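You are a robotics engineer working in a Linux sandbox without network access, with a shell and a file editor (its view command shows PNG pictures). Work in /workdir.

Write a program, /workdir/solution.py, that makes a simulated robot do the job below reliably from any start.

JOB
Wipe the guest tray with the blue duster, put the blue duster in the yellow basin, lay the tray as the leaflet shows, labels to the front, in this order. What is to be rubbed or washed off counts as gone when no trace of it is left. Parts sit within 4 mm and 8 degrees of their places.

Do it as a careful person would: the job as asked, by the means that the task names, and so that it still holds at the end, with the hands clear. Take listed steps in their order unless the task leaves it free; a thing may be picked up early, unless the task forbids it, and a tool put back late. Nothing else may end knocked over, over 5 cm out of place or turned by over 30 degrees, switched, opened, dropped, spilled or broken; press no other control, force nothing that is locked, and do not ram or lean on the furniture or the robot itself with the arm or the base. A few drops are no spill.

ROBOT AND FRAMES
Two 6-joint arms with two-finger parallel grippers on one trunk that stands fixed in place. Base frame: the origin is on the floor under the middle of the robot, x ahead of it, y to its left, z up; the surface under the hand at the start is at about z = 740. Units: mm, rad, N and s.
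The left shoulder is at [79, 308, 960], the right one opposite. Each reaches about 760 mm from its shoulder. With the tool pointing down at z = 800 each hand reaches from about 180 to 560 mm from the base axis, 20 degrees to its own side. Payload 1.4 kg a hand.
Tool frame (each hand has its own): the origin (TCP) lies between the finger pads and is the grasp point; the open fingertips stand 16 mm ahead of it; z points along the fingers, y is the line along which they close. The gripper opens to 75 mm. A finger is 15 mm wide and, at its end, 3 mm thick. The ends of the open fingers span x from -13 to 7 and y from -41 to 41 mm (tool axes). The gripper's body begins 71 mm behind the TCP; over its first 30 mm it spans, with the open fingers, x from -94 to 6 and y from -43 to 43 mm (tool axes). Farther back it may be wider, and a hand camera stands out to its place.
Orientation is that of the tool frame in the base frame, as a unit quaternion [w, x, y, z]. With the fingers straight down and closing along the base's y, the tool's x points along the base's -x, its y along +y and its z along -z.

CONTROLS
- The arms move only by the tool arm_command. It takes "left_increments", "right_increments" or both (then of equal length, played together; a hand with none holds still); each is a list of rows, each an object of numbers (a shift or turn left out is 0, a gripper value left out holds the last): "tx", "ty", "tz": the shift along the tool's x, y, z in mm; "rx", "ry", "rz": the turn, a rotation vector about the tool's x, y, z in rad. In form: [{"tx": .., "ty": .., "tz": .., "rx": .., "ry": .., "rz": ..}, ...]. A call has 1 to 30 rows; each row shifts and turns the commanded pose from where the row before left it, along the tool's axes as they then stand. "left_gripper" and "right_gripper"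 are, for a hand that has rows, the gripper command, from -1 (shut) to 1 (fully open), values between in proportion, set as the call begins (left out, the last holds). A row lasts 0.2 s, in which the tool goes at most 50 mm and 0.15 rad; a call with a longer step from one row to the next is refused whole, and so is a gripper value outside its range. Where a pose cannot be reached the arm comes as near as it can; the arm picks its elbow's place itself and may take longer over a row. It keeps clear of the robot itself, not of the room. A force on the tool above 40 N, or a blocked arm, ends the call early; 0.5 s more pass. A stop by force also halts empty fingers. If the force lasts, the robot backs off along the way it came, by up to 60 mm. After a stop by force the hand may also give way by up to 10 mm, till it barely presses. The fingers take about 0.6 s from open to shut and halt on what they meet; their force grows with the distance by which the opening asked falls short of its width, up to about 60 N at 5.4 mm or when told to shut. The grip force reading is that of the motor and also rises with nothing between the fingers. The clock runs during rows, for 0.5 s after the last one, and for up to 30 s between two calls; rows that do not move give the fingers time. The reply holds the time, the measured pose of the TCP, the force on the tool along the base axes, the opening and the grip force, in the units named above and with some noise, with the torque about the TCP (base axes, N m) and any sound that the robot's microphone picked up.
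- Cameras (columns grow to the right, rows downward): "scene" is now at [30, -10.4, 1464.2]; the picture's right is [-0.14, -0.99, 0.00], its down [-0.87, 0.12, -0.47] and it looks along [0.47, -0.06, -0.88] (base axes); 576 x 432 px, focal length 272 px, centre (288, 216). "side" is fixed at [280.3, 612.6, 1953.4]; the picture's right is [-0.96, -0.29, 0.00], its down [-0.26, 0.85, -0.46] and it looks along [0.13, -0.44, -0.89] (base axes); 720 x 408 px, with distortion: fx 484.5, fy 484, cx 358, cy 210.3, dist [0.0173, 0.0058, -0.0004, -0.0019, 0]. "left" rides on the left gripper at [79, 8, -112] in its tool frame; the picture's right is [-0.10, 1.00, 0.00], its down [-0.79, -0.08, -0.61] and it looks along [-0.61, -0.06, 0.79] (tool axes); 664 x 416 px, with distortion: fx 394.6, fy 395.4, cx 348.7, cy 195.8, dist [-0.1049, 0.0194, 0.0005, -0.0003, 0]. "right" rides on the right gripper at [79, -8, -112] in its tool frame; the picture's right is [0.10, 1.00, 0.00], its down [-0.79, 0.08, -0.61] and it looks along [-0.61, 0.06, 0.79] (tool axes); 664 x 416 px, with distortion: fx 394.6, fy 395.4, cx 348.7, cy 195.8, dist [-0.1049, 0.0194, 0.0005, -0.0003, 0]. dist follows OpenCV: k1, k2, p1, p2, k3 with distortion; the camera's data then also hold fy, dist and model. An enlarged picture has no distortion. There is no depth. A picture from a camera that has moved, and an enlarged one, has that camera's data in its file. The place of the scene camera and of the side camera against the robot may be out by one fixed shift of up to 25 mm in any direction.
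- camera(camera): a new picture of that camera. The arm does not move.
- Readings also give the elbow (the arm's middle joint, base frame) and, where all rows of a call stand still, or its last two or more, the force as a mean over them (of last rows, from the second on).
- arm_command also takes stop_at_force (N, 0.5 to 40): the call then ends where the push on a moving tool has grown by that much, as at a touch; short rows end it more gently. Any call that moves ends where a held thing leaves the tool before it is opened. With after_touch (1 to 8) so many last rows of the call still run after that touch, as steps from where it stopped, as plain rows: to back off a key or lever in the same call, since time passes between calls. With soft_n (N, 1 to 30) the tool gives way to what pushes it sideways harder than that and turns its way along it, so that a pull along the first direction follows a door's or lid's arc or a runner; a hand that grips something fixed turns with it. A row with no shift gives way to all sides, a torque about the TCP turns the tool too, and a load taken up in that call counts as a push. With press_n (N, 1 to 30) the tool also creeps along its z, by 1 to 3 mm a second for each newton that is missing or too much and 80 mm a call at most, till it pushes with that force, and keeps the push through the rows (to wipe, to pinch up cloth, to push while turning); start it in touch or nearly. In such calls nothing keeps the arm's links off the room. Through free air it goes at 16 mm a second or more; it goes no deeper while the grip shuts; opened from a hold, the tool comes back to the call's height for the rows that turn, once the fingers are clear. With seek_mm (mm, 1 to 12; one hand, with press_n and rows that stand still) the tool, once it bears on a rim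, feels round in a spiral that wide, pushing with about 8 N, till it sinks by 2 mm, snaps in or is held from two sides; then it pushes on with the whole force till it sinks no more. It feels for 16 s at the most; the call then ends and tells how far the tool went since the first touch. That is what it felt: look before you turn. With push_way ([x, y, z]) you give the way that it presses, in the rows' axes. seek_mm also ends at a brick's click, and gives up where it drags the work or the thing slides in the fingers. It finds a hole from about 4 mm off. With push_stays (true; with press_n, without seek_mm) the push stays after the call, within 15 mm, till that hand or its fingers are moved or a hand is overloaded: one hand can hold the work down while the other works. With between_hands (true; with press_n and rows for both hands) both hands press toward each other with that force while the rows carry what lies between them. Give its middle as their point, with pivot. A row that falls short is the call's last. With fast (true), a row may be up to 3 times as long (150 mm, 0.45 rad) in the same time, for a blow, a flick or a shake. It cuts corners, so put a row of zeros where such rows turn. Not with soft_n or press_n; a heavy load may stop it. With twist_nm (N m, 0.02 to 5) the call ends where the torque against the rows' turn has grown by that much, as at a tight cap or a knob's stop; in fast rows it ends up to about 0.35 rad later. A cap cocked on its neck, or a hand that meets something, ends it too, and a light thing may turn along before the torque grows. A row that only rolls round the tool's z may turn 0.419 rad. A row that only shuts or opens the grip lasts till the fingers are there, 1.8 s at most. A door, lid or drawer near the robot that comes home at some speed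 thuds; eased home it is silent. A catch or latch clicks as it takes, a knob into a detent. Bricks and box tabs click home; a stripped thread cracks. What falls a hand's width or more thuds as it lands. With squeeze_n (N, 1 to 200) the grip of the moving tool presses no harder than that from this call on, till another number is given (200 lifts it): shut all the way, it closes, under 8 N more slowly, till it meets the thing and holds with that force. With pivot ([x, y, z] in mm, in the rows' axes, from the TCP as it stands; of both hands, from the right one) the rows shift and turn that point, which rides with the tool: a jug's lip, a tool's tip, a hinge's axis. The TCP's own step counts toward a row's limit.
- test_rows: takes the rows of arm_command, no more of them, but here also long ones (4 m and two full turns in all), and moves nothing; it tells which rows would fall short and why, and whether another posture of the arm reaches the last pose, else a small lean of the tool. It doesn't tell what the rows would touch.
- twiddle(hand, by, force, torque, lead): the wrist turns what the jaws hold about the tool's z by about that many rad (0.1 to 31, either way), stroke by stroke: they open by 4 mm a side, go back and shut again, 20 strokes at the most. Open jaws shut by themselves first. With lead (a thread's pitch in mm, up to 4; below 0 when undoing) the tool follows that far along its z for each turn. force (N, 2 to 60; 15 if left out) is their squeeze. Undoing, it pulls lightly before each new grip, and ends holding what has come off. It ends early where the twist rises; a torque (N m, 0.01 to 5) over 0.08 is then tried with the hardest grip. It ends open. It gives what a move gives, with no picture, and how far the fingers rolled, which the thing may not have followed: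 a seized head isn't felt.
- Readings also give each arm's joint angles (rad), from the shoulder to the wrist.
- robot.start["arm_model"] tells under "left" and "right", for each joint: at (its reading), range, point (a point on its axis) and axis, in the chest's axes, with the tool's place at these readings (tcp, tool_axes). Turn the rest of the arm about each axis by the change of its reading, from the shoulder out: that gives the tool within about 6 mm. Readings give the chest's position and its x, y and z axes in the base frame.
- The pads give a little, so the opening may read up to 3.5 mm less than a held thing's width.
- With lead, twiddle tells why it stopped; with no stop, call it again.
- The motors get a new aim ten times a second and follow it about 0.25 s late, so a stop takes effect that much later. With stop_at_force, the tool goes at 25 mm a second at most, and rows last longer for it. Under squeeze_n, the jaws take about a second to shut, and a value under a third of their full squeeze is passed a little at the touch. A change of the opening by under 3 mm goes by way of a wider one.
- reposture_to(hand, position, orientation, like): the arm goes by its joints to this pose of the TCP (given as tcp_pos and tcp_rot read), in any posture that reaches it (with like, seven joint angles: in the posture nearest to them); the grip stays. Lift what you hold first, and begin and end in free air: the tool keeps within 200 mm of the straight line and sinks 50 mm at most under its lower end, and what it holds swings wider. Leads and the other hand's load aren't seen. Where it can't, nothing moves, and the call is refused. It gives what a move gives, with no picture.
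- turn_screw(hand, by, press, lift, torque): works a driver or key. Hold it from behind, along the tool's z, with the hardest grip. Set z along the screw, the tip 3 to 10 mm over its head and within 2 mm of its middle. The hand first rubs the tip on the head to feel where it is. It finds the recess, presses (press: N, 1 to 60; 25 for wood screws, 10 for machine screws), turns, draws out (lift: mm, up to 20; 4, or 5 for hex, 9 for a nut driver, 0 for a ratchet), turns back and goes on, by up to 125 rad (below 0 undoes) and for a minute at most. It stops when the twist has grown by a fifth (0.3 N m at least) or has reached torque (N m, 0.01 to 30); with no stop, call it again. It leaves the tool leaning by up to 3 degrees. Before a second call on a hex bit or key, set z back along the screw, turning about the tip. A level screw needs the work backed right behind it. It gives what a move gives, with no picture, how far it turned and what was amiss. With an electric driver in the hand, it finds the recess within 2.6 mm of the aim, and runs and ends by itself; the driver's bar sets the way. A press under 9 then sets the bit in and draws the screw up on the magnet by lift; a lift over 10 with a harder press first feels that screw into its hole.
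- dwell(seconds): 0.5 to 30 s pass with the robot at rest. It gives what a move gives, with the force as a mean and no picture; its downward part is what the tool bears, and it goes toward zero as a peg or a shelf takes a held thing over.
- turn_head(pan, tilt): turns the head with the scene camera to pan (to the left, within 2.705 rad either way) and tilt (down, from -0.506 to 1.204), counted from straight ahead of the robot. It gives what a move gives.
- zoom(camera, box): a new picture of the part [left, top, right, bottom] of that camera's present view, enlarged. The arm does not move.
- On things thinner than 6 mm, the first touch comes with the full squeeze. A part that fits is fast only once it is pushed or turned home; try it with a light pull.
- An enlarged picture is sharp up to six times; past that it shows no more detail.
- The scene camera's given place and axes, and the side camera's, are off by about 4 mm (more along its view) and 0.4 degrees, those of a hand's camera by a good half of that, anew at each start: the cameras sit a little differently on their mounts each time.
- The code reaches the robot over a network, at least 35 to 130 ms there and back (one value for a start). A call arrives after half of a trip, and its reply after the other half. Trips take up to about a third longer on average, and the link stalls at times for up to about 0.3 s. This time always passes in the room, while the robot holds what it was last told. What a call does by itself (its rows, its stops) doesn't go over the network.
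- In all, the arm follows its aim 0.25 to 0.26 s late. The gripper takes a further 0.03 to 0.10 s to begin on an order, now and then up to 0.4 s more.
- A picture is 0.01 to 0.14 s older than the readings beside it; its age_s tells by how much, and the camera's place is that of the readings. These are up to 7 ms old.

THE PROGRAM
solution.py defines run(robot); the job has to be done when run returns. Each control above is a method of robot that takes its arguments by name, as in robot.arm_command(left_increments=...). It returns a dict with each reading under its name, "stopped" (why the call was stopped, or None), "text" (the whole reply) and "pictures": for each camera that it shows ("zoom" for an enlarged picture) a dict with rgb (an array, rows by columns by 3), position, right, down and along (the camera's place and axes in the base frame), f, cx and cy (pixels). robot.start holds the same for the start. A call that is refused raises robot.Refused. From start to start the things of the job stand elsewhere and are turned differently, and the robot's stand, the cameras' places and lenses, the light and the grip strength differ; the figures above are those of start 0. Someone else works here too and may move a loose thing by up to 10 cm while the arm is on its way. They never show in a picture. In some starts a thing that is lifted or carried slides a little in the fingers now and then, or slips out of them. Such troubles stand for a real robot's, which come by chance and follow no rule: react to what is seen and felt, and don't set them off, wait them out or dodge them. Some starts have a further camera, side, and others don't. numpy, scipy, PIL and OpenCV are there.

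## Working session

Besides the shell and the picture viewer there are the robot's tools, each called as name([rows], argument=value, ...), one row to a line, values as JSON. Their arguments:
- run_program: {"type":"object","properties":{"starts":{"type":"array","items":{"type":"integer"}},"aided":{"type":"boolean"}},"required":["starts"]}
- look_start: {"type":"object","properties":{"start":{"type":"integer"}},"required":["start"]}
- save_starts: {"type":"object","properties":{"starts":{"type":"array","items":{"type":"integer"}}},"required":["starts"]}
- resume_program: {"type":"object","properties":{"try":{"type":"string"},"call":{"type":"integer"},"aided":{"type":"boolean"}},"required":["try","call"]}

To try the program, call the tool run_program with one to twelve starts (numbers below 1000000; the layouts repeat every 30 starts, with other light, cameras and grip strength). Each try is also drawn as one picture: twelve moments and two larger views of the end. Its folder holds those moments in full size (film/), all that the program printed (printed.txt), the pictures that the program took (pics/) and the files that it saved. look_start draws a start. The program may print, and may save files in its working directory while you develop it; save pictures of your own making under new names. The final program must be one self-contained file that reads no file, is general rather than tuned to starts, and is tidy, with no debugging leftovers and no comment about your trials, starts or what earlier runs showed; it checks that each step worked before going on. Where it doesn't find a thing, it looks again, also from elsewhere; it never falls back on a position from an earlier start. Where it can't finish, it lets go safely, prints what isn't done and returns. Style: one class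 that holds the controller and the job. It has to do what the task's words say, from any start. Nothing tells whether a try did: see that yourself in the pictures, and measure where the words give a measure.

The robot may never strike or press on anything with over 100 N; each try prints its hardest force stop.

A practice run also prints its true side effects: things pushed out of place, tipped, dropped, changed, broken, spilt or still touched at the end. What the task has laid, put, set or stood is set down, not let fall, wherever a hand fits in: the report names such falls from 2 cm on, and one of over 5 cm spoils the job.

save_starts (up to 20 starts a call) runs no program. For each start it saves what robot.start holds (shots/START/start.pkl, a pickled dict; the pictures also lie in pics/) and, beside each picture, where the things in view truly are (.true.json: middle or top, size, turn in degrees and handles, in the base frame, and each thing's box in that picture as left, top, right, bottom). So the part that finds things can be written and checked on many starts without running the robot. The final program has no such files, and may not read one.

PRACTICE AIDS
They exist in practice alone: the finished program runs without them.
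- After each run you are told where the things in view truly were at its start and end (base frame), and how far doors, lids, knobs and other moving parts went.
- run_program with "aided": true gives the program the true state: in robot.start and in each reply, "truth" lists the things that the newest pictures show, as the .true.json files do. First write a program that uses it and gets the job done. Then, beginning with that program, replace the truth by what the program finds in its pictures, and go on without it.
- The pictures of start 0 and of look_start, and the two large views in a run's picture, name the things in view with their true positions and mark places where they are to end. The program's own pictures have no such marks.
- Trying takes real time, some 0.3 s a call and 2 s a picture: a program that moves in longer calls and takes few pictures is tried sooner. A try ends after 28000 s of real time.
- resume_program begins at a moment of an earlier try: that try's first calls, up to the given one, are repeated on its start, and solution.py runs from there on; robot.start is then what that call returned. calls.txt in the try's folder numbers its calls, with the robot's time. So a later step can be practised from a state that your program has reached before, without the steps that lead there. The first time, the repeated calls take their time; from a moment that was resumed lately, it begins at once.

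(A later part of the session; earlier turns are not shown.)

```bash
cd /workdir; cat dev/geom.py dev/shapes.py dev/parts.py dev/vision.py
```

```text
import time
from types import SimpleNamespace as Record

import cv2
import numpy as np
from scipy.ndimage import gaussian_filter1d, maximum_filter1d
from scipy.spatial import ConvexHull
from scipy.spatial.transform import Rotation

TABLE = 740.0
UP = np.array([0.0, 0.0, 1.0])


# ---------------------------------------------------------------- poses

def rot(vector):
    return cv2.Rodrigues(np.array(vector, float))[0]


def rotvec(R):
    return Rotation.from_matrix(R).as_rotvec()


def about(axis, angle):
    """Rotations about one coordinate axis, for an angle or an array of angles."""
    K = np.cross(np.eye(3), np.eye(3)[axis])
    angle = np.asarray(angle, float)[..., None, None]
    return np.eye(3) + np.sin(angle) * K + (1 - np.cos(angle)) * (K @ K)


def rx(angle):
    return about(0, angle)


def ry(angle):
    return about(1, angle)


def rz(angle):
    return about(2, angle)


def pose(R=np.eye(3), p=(0, 0, 0)):
    T = np.zeros(np.broadcast_shapes(np.shape(R)[:-2], np.shape(p)[:-1]) + (4, 4))
    T[..., :3, :3], T[..., :3, 3], T[..., 3, 3] = R, p, 1
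    return T


def flat(x, y, z, yaw=0.0):
    return pose(rz(yaw), (x, y, z))


def inv(T):
    R = np.swapaxes(T[..., :3, :3], -1, -2)
    return pose(R, -(R @ T[..., :3, 3:])[..., 0])


def apply(T, points):
    """The points moved by a pose, or by each pose of an array."""
    points = np.asarray(points, float)
    origin = T[..., :3, 3] if T.ndim == 2 or points.ndim == 1 else T[..., None, :3, 3]
    return points @ np.swapaxes(T[..., :3, :3], -1, -2) + origin


def shifted(T, shift):
    return pose(T[..., :3, :3], T[..., :3, 3] + shift)


def twist(step, pivot):
    """The motion that turns by step[3:] about the pivot and shifts by step[:3]."""
    R = rot(step[3:])
    return pose(R, pivot - R @ pivot + step[:3])


def between(A, B):
    """Shift and rotation vector that lead from pose A to pose B, in base axes."""
    return np.r_[B[:3, 3] - A[:3, 3], rotvec(B[:3, :3] @ A[:3, :3].T)]


def heading(T):
    return np.arctan2(T[1, 0], T[0, 0])


def wrap(angle, period=2 * np.pi):
    return (angle + period / 2) % period - period / 2


def unit(v):
    return v / np.maximum(np.linalg.norm(v, axis=-1, keepdims=True), 1e-9)


def dot(a, b):
    return (a * b).sum(-1)


def spread(*deviations):
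    return np.diag(np.array(deviations, float) ** 2)


# ---------------------------------------------------------------- shapes
# A shape stands on z = 0 with its front towards -y. Its edges are rows of point, tangent, the two
# adjoining normals and rounding radius. Screens hide what is behind them; solids are kept clear of.

def outline(length, width, corner, step=4.0):
    """Points and outward normals round a rectangle with rounded corners (or a circle)."""
    points, normals = [], []
    half = np.array([length / 2 - corner, width / 2 - corner, 0])
    for k, signs in enumerate(([1, 1, 0], [-1, 1, 0], [-1, -1, 0], [1, -1, 0])):
        centre, after = half * signs, half * [-signs[1], signs[0], 0]
        count = int(np.ceil(corner * np.pi / 2 / step))
        for angle in (k + (np.arange(count) + 0.5) / max(count, 1)) * np.pi / 2:
            normals.append(rz(angle)[:, 0])
            points.append(centre + corner * normals[-1])
        count = int(np.linalg.norm(after - centre) / step)
        for share in (np.arange(count) + 0.5) / max(count, 1):
            normals.append(rz((k + 1) * np.pi / 2)[:, 0])
            points.append(centre + (after - centre) * share + corner * normals[-1])
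    return np.array(points), np.array(normals)


def brim(length, width, corner, z, facing=1, rounding=0.0, inward=False, x=0.0, step=4.0):
    """The edge between a wall and a level face that looks up (1) or down (-1)."""
    points, normals = outline(length, width, corner, step)
    normals = -normals if inward else normals
    level = np.tile(UP * facing, (len(points), 1))
    points = points + [x, 0, z] - rounding * (normals + level)
    return np.c_[points, np.cross(UP, normals), normals, level, np.full(len(points), rounding)]


def ring(diameter, z, **options):
    return brim(diameter, diameter, diameter / 2, z, **options)


def posts(length, width, low, high, rounding=0.0):
    """The four upright edges of a block."""
    return np.array([[sx * (length / 2 - rounding), sy * (width / 2 - rounding), z, *UP,
                      sx, 0, 0, 0, sy, 0, rounding]
                     for sx in (-1, 1) for sy in (-1, 1) for z in np.arange(low + 2, high - 1, 4.0)])


def block(length, width, height, rounding=0.0):
    return [brim(length, width, rounding, height, 1, rounding),
            brim(length, width, rounding, 0, -1, rounding),
            posts(length, width, rounding, height - rounding, rounding)]


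def lathe(profile):
    """Points on the wall of a turned body, whose outline depends on where it is seen from."""
    rows = []
    for (z0, r0), (z1, r1) in zip(profile, profile[1:]):
        count = int(np.hypot(z1 - z0, r1 - r0) / 4)
        for share in (np.arange(count) + 0.5) / max(count, 1):
            rows.append([z0 + (z1 - z0) * share, r0 + (r1 - r0) * share, (r1 - r0) / (z1 - z0)])
    return np.array(rows).reshape(-1, 3)


def convex(points):
    points = np.array(points, float)
    middle = points.mean(0)
    return Record(points=points, planes=np.unique(ConvexHull(points).equations.round(5), axis=0),
                  middle=middle, radius=np.linalg.norm(points - middle, axis=1).max())


def box(x, y, z):
    return convex([[a, b, c] for a in x for b in y for c in z])


def slab(length, width, height):
    return box((-length / 2, length / 2), (-width / 2, width / 2), (0, height))


def turned(profile):
    angles = np.arange(20) * np.pi / 10
    return convex([[r * np.cos(a), r * np.sin(a), z] for z, r in profile for a in angles])


def solid(length, width, corner, low, high, wall=0.0, frame=np.eye(4)):
    """An upright prism with rounded corners; with a wall thickness, only its wall."""
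    return Record(length=length, width=width, corner=corner, low=low, high=high, wall=wall, frame=frame)


def distance(points, body, T):
    """How far points lie outside a solid of a thing at T."""
    local = apply(inv(T @ body.frame), points)
    x = np.abs(local[..., 0]) - body.length / 2 + body.corner
    y = np.abs(local[..., 1]) - body.width / 2 + body.corner
    side = np.hypot(np.maximum(x, 0), np.maximum(y, 0)) + np.minimum(np.maximum(x, y), 0) - body.corner
    if body.wall:
        side = np.maximum(side, -side - body.wall)
    level = np.maximum(local[..., 2] - body.high, body.low - local[..., 2])
    return np.hypot(np.maximum(side, 0), np.maximum(level, 0)) + np.minimum(np.maximum(side, level), 0)


def surface(body):
    """Rows of point and normal, spread over the outside of a solid."""
    height = body.high - body.low
    step = np.sqrt(body.length * body.width + (body.length + body.width) * height) / 7
    rim, normals = outline(body.length, body.width, body.corner, step)
    rows = [np.c_[rim + z * UP, normals]
            for z in np.linspace(body.low + 1, body.high - 1, int(height / step) + 2)]
    for share in (0.3, 0.65, 0.9):
        face = share * rim[::1 if share > 0.5 else 3]
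        rows += [np.c_[face + z * UP, np.tile(facing * UP, (len(face), 1))]
                 for z, facing in ((body.low, -1), (body.high, 1))]
    rows = np.vstack(rows)
    return np.c_[apply(body.frame, rows[:, :3]), rows[:, 3:] @ body.frame[:3, :3].T]


# ---------------------------------------------------------------- the things of the job

ROUND, HALF_TURN, ONE_WAY = 24, 2, 1
ON_FACE, ON_SIDE, ON_HEAD = rx(np.pi / 2), ry(np.pi / 2), rx(np.pi)


def make_shape(edges, solids, screens=(), wall=(), pinches=(), turns=HALF_TURN, tumbles=(),
               floor=0.0, squeeze=20.0, play=2.5, crisp=0.8, tinted=lambda points: True, face=None):
    """Turns is how often the outline repeats in a full turn, tumbles how it lies when tipped over.

    Floor is the height at which it carries what is put into it, play how far it may be off as it
    enters its own place, crisp the share of its edges that a picture can be expected to show,
    tinted tells where it has its main colour, and face holds the lines of its flat label as boxes.
    """
    skin = np.vstack([surface(body) for body in solids])
    rests = [pose(R, [0, 0, 0]) for R in (np.eye(3), *tumbles)]
    middle = (skin[:, :3].min(0) + skin[:, :3].max(0)) / 2
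    for rest in rests:
        rest[:3, 3] = -np.r_[apply(rest, middle)[:2], apply(rest, skin[:, :3])[:, 2].min()]
    return Record(edges=np.vstack(edges), wall=lathe(wall), screens=list(screens), halo=1.0,
                  solids=solids, skin=skin, tinted=np.ones(len(skin), bool) & tinted(skin[:, :3]),
                  middle=middle, radius=np.linalg.norm(skin[:, :3] - middle, axis=1).max(),
                  height=skin[:, 2].max(), rests=rests, pinches=sum(pinches, []), turns=turns,
                  floor=floor, squeeze=squeeze, play=play, crisp=crisp, face=face)


def pinch(z, width, axis=None, cost=0.0, along=(0,), across=(0,)):
    """Places for the pads, which close along the thing's x (0), its y (1), or any diameter."""
    return [Record(point=np.array([x, y, z], float), width=width, axis=axis, cost=cost + abs(x) / 40)
            for x in along for y in across]


def tub(length, width, corner, height, wall, top, bottom, floor, **options):
    inner = max(corner - wall / 2, 0)
    edges = [brim(length, width, corner, height, 1, top), brim(length, width, corner, 0, -1, bottom),
             brim(length - 2 * wall, width - 2 * wall, inner, height, 1, top, inward=True)]
    solids = [solid(length, width, corner, 0, height, wall), solid(length, width, corner, 0, floor)]
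    return make_shape(edges, solids, floor=floor, **options)


def holder(width, height, holes):
    pinches = [pinch(height / 2, width, 1, along=(0, -30, 30, -55, 55))]
    return make_shape(block(192, width, height) + holes, [solid(192, width, 0, 0, height)],
                      [slab(192, width, height)], pinches=pinches, tumbles=[ON_FACE, ON_HEAD],
                      floor=5.0, squeeze=35.0, crisp=0.7)


def carton(height):
    pinches = [pinch(z, width, axis, cost + extra) for width, axis, cost in ((22, 1, 0), (45, 0, 0.4))
               for z, extra in ((height - 20, 0), (height - 10, 0.3), (height - 35, 0.6))]
    face = Record(frame=pose(ON_FACE, (0, -11, height - 25)), half=np.array([17.0, 17.0]),
                  boxes=[(-14.5, 14.5, 3.0, 8.0), (-6.5, 6.5, -8.7, -3.2)])
    return make_shape(block(45, 22, height), [solid(45, 22, 0, 0, height)], [slab(45, 22, height)],
                      pinches=pinches, tumbles=[ON_FACE, ON_SIDE, ON_HEAD], squeeze=15.0, play=1.0, face=face)


def leaflet():
    lean = pose(rx(-np.pi / 6), (0, 0, 2))
    rim = brim(424, 294, 0, 0, rounding=0.0, step=8.0)
    board = lean @ pose(rx(np.pi / 2), (0, 0, 147))
    edges = np.c_[apply(board, rim[:, :3]), (rim[:, 3:12].reshape(-1, 3, 3) @ board[:3, :3].T).reshape(-1, 9),
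                  rim[:, 12]]
    solids = [solid(424, 294, 0, -6, 0, frame=board), solid(424, 150, 0, 0, 6, frame=flat(0, 75, 0))]
    screen = convex(apply(board, box((-212, 212), (-147, 147), (-4, 0)).points))
    shape = make_shape([edges], solids, [screen], turns=ONE_WAY)
    shape.rests = [np.eye(4)]
    return shape


TRAY = tub(354, 258, 3, 20, 8.1, 2.4, 3.9, 4.0, crisp=0.7)
BASIN = tub(190.4, 170.4, 20.8, 27.9, 3, 1, 9.8, 4.0, crisp=0.7,
            tinted=lambda points: np.abs(points[:, :2]).max(1) > 70)
DISH = tub(86, 58, 10.5, 18, 3.9, 1.1, 4.2, 4.0, crisp=0.55, tumbles=[ON_FACE, ON_HEAD],
           pinches=[pinch(10, 58, 1, along=(0, -15, 15, -26, 26)), pinch(15, 4, 0, 2.0, (0, -10, 10), (-41, 41)),
                    pinch(15, 4, 1, 2.0, (0, -22, 22), (-27, 27))])
LEAFLET = leaflet()
STAND = holder(52, 24, [ring(37, 24, inward=True, x=x) for x in (-69, -23, 23, 69)])
RACK = holder(40, 30, [brim(47, 24, 0, 30, inward=True, x=x) for x in (-60, 0, 60)])
TALL_CARTON, SHORT_CARTON = carton(100), carton(75)
BOTTLE = make_shape(
    [ring(23.6, 95, rounding=0.9, step=3), ring(23.6, 81.5, facing=-1, step=3), ring(35, 70.4),
     ring(35, 0, facing=-1, rounding=3.7)],
    [solid(35, 35, 17.5, 0, 74), solid(23.6, 23.6, 11.8, 74, 95)],
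    [turned([(1, 17), (70.4, 17), (80.5, 11)]), turned([(81.5, 11.5), (94.5, 11.5)])],
    wall=[(3, 17.5), (70.4, 17.5)], turns=ROUND, tumbles=[ON_FACE], play=1.4,
    pinches=[pinch(57, 35), pinch(89.5, 23.6, cost=0.6), pinch(45, 35, cost=0.6)],
    tinted=lambda points: (np.abs(points[:, 2] - 43) > 16) & (np.hypot(points[:, 0], points[:, 1]) > 13))
SOAP = make_shape(
    block(58, 38, 22, 4.5) + [brim(56, 15, 0, 22, inward=True)], [solid(58, 38, 4.5, 0, 22)],
    [convex(np.r_[slab(52, 32, 22).points, slab(58, 38, 16).points + [0, 0, 3]])],
    pinches=[pinch(z, width, axis, (z - 14) / 10, along) for z in (14, 17.5)
             for width, axis, along in ((58, 0, (0, -8, 8)), (38, 1, (0, -16, 16)))],
    tumbles=[ON_FACE, ON_SIDE, ON_HEAD], play=6.0, crisp=0.7,
    tinted=lambda points: (np.abs(points[:, 1]) > 8) | (points[:, 2] < 20),
    face=Record(frame=flat(0, 0, 22), half=np.array([25.0, 5.5]),
                boxes=[(-22.5, -16.6, -2.2, 4), (-16, -2.4, -2.2, 2.7), (-2, 1, -2.2, 3.6), (3.3, 7.7, -2.2, 4),
                       (8, 22.7, -2.2, 2.7), (17.7, 20.2, -3.8, -2.2)]))
COASTER = make_shape(
    [ring(60, 16, rounding=1.9), ring(60, 0, facing=-1, rounding=3.2),
     ring(51.9, 16, inward=True, rounding=0.8)], [solid(60, 60, 30, 0, 16, 5), solid(60, 60, 30, 0, 4)],
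    wall=[(3, 30), (14, 30)], pinches=[pinch(8.5, 60), pinch(15, 6, None, 2.0, across=(-27, 27))],
    turns=ROUND, tumbles=[ON_HEAD, ON_FACE], floor=4.0, crisp=0.7)
GLASS = make_shape(
    [ring(53.6, 85), ring(49.6, 85, inward=True), ring(45.3, 0, facing=-1)],
    [solid(50, 50, 25, 0, 45), solid(53.6, 53.6, 26.8, 45, 85)], wall=[(0, 22.65), (85, 26.8)],
    pinches=[pinch(70, 53), pinch(50, 51, cost=0.8)], turns=ROUND, tumbles=[ON_FACE, ON_HEAD],
    floor=70.2, play=2.0, crisp=0.55)
COVER = make_shape(
    [ring(58.7, 15.8, rounding=1.0), ring(58.7, 0, facing=-1)], [solid(58.7, 58.7, 29.35, 0, 15.8)],
    [turned([(0, 29), (15.5, 29)])], wall=[(0, 29.35), (15, 29.35)], pinches=[pinch(8.5, 58.7)],
    turns=ROUND, tumbles=[ON_HEAD, ON_FACE], squeeze=9.0, play=1.2)
DUSTER = make_shape([np.zeros((0, 13))], [solid(100, 100, 10, 0, 18)], [slab(104, 104, 18)],
                    pinches=[pinch(11, 31, 0), pinch(11, 31, 1)], turns=4, squeeze=200.0)
PLATE = Record(T=np.eye(4), shape=Record(
    solids=[solid(260, 850, 0, 600, 892, frame=flat(32, 0, 0))], middle=np.array([32.0, 0, 830]),
    radius=460.0, floor=0.0, screens=[box((-98, 162), (-425, 425), (830, 892))], halo=8.0))

# Logarithms of red and of blue over green and of green itself, against the table; the last's spread.
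COLOURS = {
    "table": (0.0, 0.0, -0.05, 0.22), "tray": (-0.01, 0.02, 0.58, 0.15), "white": (0.05, -0.055, 0.42, 0.3),
    "teak": (0.39, -0.5, -0.6, 0.55), "yellow": (0.21, -0.95, 0.0, 0.35), "green": (-0.46, -0.09, -0.1, 0.45),
    "pink": (0.28, -0.03, 0.0, 0.35), "sky": (-0.28, 0.28, -0.3, 0.4), "blue": (-0.21, 1.04, -0.9, 0.45),
    "slate": (-0.065, -0.02, -0.3, 0.3), "glass": (-0.11, -0.03, 0.1, 0.25)}

FIXTURES = [("tray", TRAY, "tray"), ("leaflet", LEAFLET, "white"), ("basin", BASIN, "yellow"),
            ("duster", DUSTER, "blue")]

# The leaflet, step by step: name, shape, colour, what it goes into, and where in that (right, back).
LAYOUT = [
    ("carton rack", RACK, "teak", "tray", (-58, 85)),
    ("bottle stand", STAND, "teak", "tray", (-58, 2)),
    ("soap dish", DISH, "slate", "tray", (-58, -75)),
    ("back coaster", COASTER, "teak", "tray", (118.5, 50)),
    ("front coaster", COASTER, "teak", "tray", (118.5, -45)),
    ("vanity kit", SHORT_CARTON, "white", "carton rack", (0, 0)),
    ("shower cap", SHORT_CARTON, "sky", "carton rack", (60, 0)),
    ("dental kit", TALL_CARTON, "green", "carton rack", (-60, 0)),
    ("conditioner", BOTTLE, "white", "bottle stand", (-23, 0)),
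    ("shower gel", BOTTLE, "green", "bottle stand", (23, 0)),
    ("shampoo", BOTTLE, "yellow", "bottle stand", (-69, 0)),
    ("body lotion", BOTTLE, "pink", "bottle stand", (69, 0)),
    ("soap", SOAP, "white", "soap dish", (0, 0)),
    ("back glass", GLASS, "glass", "back coaster", (0, 0)),
    ("front glass", GLASS, "glass", "front coaster", (0, 0)),
    ("back cover", COVER, "white", "back glass", (0, 0)),
    ("front cover", COVER, "white", "front glass", (0, 0))]
LAYOUT_STEPS = (5, 8, 12, 15, 17)


def make_things():
    """All things by name, as yet without a pose."""
    things = {}
    for name, shape, colour, *place in FIXTURES + LAYOUT:
        things[name] = Record(name=name, shape=shape, colour=colour, T=None, tries=0, alarms=0, searches=0, missed_at=[],
                              holder=things[place[0]] if place else None, spot=place[1] if place else None)
        forget(things[name])
    return things


def middle_of(thing):
    return apply(thing.T, thing.shape.middle)


def lowest(shape, T):
    return apply(T, shape.skin[:, :3])[..., 2].min(-1)


def upright(T):
    return T[2, 2] > 0.95


def seat_in(thing, T):
    """Where the leaflet wants a thing whose holder stands at T, the latter turned to the front."""
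    return T @ flat(*thing.spot, thing.holder.shape.floor)


def due_pose(thing):
    """The place that the leaflet gives to a thing, by the tray."""
    return seat_in(thing, due_pose(thing.holder)) if thing.holder else thing.T


def home_pose(thing):
    """The same by its holder, as that stands."""
    holder = thing.holder
    front = heading(due_pose(holder))
    turn = 0.0 if holder.shape.turns == ROUND else wrap(heading(holder.T) - front, np.pi)
    return seat_in(thing, flat(*holder.T[:3, 3], front + turn))
# ---------------------------------------------------------------- pictures

def make_view(picture, T):
    """A picture with its camera's pose; its blinds are the parts of the robot that hide things in it."""
    rgb = picture["rgb"].astype(np.float32)
    return Record(rgb=rgb, smooth=cv2.GaussianBlur(rgb, (0, 0), 0.7), T=T, f=picture["f"], blinds=[PLATE],
                  centre=np.array([picture["cx"], picture["cy"]]) - 0.5)


def given_pose(picture):
    axes = np.c_[picture["right"], picture["down"], picture["along"]]
    return pose(Rotation.from_matrix(axes).as_matrix(), picture["position"])


def project(view, points):
    local = (points - view.T[:3, 3]) @ view.T[:3, :3]
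    depth = np.maximum(local[..., 2], 1.0)
    return view.centre + view.f * local[..., :2] / depth[..., None], depth


def on_level(view, pixels, z):
    """Where the rays through these pixels meet the level z."""
    pixels = np.asarray(pixels, float)
    rays = np.concatenate([(pixels - view.centre) / view.f, np.ones_like(pixels[..., :1])], -1)
    rays = rays @ view.T[:3, :3].T
    return view.T[:3, 3] + rays * ((z - view.T[2, 3]) / rays[..., 2:])


def in_frame(view, pixels, margin=2):
    size = np.array(view.rgb.shape[1::-1])
    return ((pixels > margin) & (pixels < size - 1 - margin)).all(-1)


def sample(image, pixels):
    """Interpolated image values at a two-dimensional array of pixel positions."""
    pixels = pixels.astype(np.float32)
    return np.concatenate([cv2.remap(image, pixels[k:k + 30000], None, cv2.INTER_LINEAR,
                                     borderMode=cv2.BORDER_REPLICATE)
                           for k in range(0, len(pixels), 30000)])


def hidden(eye, points, screen, T, margin):
    """Which points lie behind or in the convex screen (grown by the margin) that stands at T."""
    middle, rays = apply(T, screen.middle) - eye, points - eye
    near = middle @ middle - (rays @ middle) ** 2 / dot(rays, rays) < (screen.radius + 2 * abs(margin)) ** 2
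    if near.any():
        start = screen.planes[:, :3] @ apply(inv(T), eye) + screen.planes[:, 3] - margin
        rate = rays[near] @ T[:3, :3] @ screen.planes[:, :3].T
        cross = -start / np.where(np.abs(rate) < 1e-9, 1e-9, rate)
        enter = np.where(rate < 0, cross, 0).max(1)
        near[near] = enter < np.minimum(np.where(rate >= 0, cross, 1).min(1), 1)
    return near


def contour(shape, T, eye):
    """Points and tangents of the edges that a shape at T shows to an eye."""
    eye = apply(inv(T), eye)
    edges = shape.edges
    points, tangents, first, second = (edges[:, k:k + 3] for k in (0, 3, 6, 9))
    sight = unit(eye - points)
    a, b = dot(first, sight) > 0, dot(second, sight) > 0
    middle = unit(first + second)
    across = unit(np.cross(tangents, sight))
    across *= np.sign(dot(across, middle))[:, None]
    points = points + edges[:, 12:] * np.where((a & b)[:, None], middle, across)
    shown = (a | b) & ~(a & b & (edges[:, 12] > 1.6))
    points, tangents = [points[shown]], [tangents[shown]]
    z, radius, slope = shape.wall.T
    cosine = (radius + slope * (eye[2] - z)) / max(np.hypot(*eye[:2]), 1e-6)
    z, radius, slope, cosine = (v[np.abs(cosine) < 0.98] for v in (z, radius, slope, cosine))
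    for side in (-1, 1):
        angle = np.arctan2(eye[1], eye[0]) + side * np.arccos(cosine)
        c, s = np.cos(angle), np.sin(angle)
        points.append(np.c_[radius * c, radius * s, z])
        tangents.append(unit(np.c_[slope * c, slope * s, np.ones_like(z)]))
    points, tangents = np.vstack(points), np.vstack(tangents)
    for screen in shape.screens:
        shown = ~hidden(eye, points, screen, np.eye(4), -0.6)
        points, tangents = points[shown], tangents[shown]
    return apply(T, points), tangents @ T[:3, :3].T


def unobstructed(eye, points, owners, things):
    """Which points no thing hides; owners holds for each point the id of the thing it lies on."""
    shown = np.ones(len(points), bool)
    for thing in things:
        for screen in thing.shape.screens:
            shown &= (owners == id(thing)) | ~hidden(eye, points, screen, thing.T, thing.shape.halo)
    return shown


def visible_edges(view, things, screens):
    eye = view.T[:3, 3]
    found = [contour(thing.shape, thing.T, eye) for thing in things]
    points, tangents = (np.vstack([f[k] for f in found]) for k in (0, 1))
    owners = np.concatenate([np.full(len(f[0]), id(t)) for f, t in zip(found, things)])
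    pixels, depth = project(view, points)
    along = project(view, points + tangents)[0] - pixels
    keep = in_frame(view, pixels) & (depth > 30) & (np.linalg.norm(along, axis=1) * depth > 0.2 * view.f)
    if keep.any():
        keep[keep] = unobstructed(eye, points[keep], owners[keep], screens)
    return Record(points=points[keep], pixels=pixels[keep], depth=depth[keep], owners=owners[keep],
                  normals=unit(along[keep])[:, ::-1] * [1, -1])


def edge_profiles(view, edges, reach):
    """How strongly the colour steps across each edge, at offsets from -reach to reach pixels."""
    offsets = np.arange(-reach - 1, reach + 2)[None, :, None]
    line = edges.pixels[:, None] + offsets * edges.normals[:, None]
    along = edges.normals[:, None, ::-1] * [1, -1]
    before, centre, after = (sample(view.smooth, line + k * along) for k in (-1.5, 0, 1.5))
    colour = (before + centre + after) / 3
    level = cv2.blur(colour.mean(-1), (5, 1))[:, 1:-1] + 20

    def size(step):
        grey = step.mean(-1, keepdims=True)
        return np.sqrt(grey[..., 0] ** 2 + 1.5 * ((step - grey) ** 2).sum(-1)) / level

    across, lengthwise = size(colour[:, 2:] - colour[:, :-2]), size((after - before)[:, 1:-1])
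    return np.maximum(across - 0.5 * lengthwise, 0) * in_frame(view, line[:, 1:-1], 1)


def edge_peaks(profiles):
    """Saturated strength of each local maximum of the profiles, and its refined offset."""
    before, here, after = profiles[:, :-2], profiles[:, 1:-1], profiles[:, 2:]
    peak = (here >= before) & (here > after)
    shift = 0.5 * (before - after) / np.minimum(before - 2 * here + after, -1e-6)
    offset = np.arange(here.shape[1]) - here.shape[1] // 2 + np.where(peak, shift, 0)
    rival = maximum_filter1d(here, 9, axis=1)
    return peak * here ** 2 / (here ** 2 + 0.05 ** 2) * np.sqrt(here / (rival + 1e-6)), offset


def edge_rates(view, edges, pivot):
    """Pixels that each edge moves across itself for a shift of, and a turn about, the pivot."""
    R = view.T[:3, :3]
    ray = (edges.pixels - view.centre) / view.f
    slope = np.c_[edges.normals, -dot(edges.normals, ray)] * (view.f / edges.depth)[:, None] @ R.T
    return np.c_[slope, np.cross(edges.points - pivot, slope)]


def search_step(strength, rates, rng):
    """The step, in units of its prior spread, that puts the most edges on colour steps."""
    rows, middle = np.arange(len(rates)), strength.shape[1] // 2
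    if len(rows) > 400:
        rows = rng.choice(rows, 400, replace=False)
    strength, rates = strength[rows], rates[rows]
    extent = np.sqrt((rates ** 2).sum(1).mean())
    stiffness = rates.T @ rates / len(rates)
    steps = np.vstack([np.zeros(6), 1.2 * rng.standard_normal((1500, 6))])
    for blur in np.geomspace(max(extent / 3, 1.5), 0.9, 7):
        blurred = strength.copy()
        for d in range(-int(3 * blur), int(3 * blur) + 1):
            blurred = np.maximum(blurred, np.roll(strength, d, 1) * np.exp(-0.5 * (d / blur) ** 2))
        blurred -= 0.7 * blurred.mean(1, keepdims=True)
        columns = np.clip(np.rint(steps @ rates.T).astype(int) + middle, 0, 2 * middle)
        scores = blurred[np.arange(len(rows)), columns].mean(1) - 0.004 * (steps ** 2).sum(1)
        best = steps[np.argsort(-scores)[:40]]
        jitter = np.linalg.cholesky(np.linalg.inv(stiffness / (0.4 * blur) ** 2 + 4 * np.eye(6)))
        steps = np.vstack([best, np.repeat(best, 25, 0) + rng.standard_normal((1000, 6)) @ jitter.T])
    return best[0]


def fit(view, things, screens, pivot, prior):
    """Moves the things as one body until their edges lie on the picture's.

    The prior is the covariance of a shift of, and a turn about, the pivot. The result holds the
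    step, what the picture tells of it (information), and the share of each thing's edges found.
    """
    rng = np.random.default_rng(0)
    root = np.linalg.cholesky(prior)
    moved = [Record(shape=thing.shape, T=thing.T) for thing in things]
    others = [s for s in screens if not any(s is thing for thing in things)]
    result = Record(step=np.zeros(6), information=np.zeros((6, 6)), support=0.0, count=0,
                    shares=[np.nan] * len(things), motion=np.eye(4))
    for stage, width in enumerate((2.5, 2.5, 1.5, 1.0)):
        edges = visible_edges(view, moved, moved + others)
        if len(edges.points) < 12:
            break
        rates = edge_rates(view, edges, pivot + result.step[:3])
        scale = (1.0, 0.25, 0.0, 0.0)[stage]
        extent = scale * np.percentile(np.linalg.norm(rates @ root, axis=1), 80)
        strength, offset = edge_peaks(edge_profiles(view, edges, int(min(3 * extent, 120)) + 7))
        step = np.zeros(6)
        if extent > 1.5:
            step = scale * root @ search_step(strength, scale * rates @ root, rng)
        noise = 0.5 ** 2 + (0.3 * view.f / edges.depth) ** 2
        rows = np.arange(len(rates))
        for _ in range(5):
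            miss = offset - (rates @ step)[:, None]
            match = strength / (1 + (miss / width) ** 2) ** 2
            column = match.argmax(1)
            weight = match[rows, column] / noise / 3
            information = rates.T @ (rates * weight[:, None])
            pull = rates.T @ (weight * offset[rows, column]) - np.linalg.solve(prior, result.step)
            step = np.linalg.solve(information + np.linalg.inv(prior), pull)
        result.step = result.step + step
        result.motion = twist(result.step, pivot)
        for copy, thing in zip(moved, things):
            copy.T = result.motion @ thing.T
        found = (strength * np.exp(-0.5 * miss ** 2 / (2 * noise[:, None]))).max(1)
        result.information, result.support, result.count = information, found.mean(), len(found)
        own = [found[edges.owners == id(copy)] for copy in moved]
        result.shares = [f.mean() if len(f) > 45 else np.nan for f in own]
    return result
```

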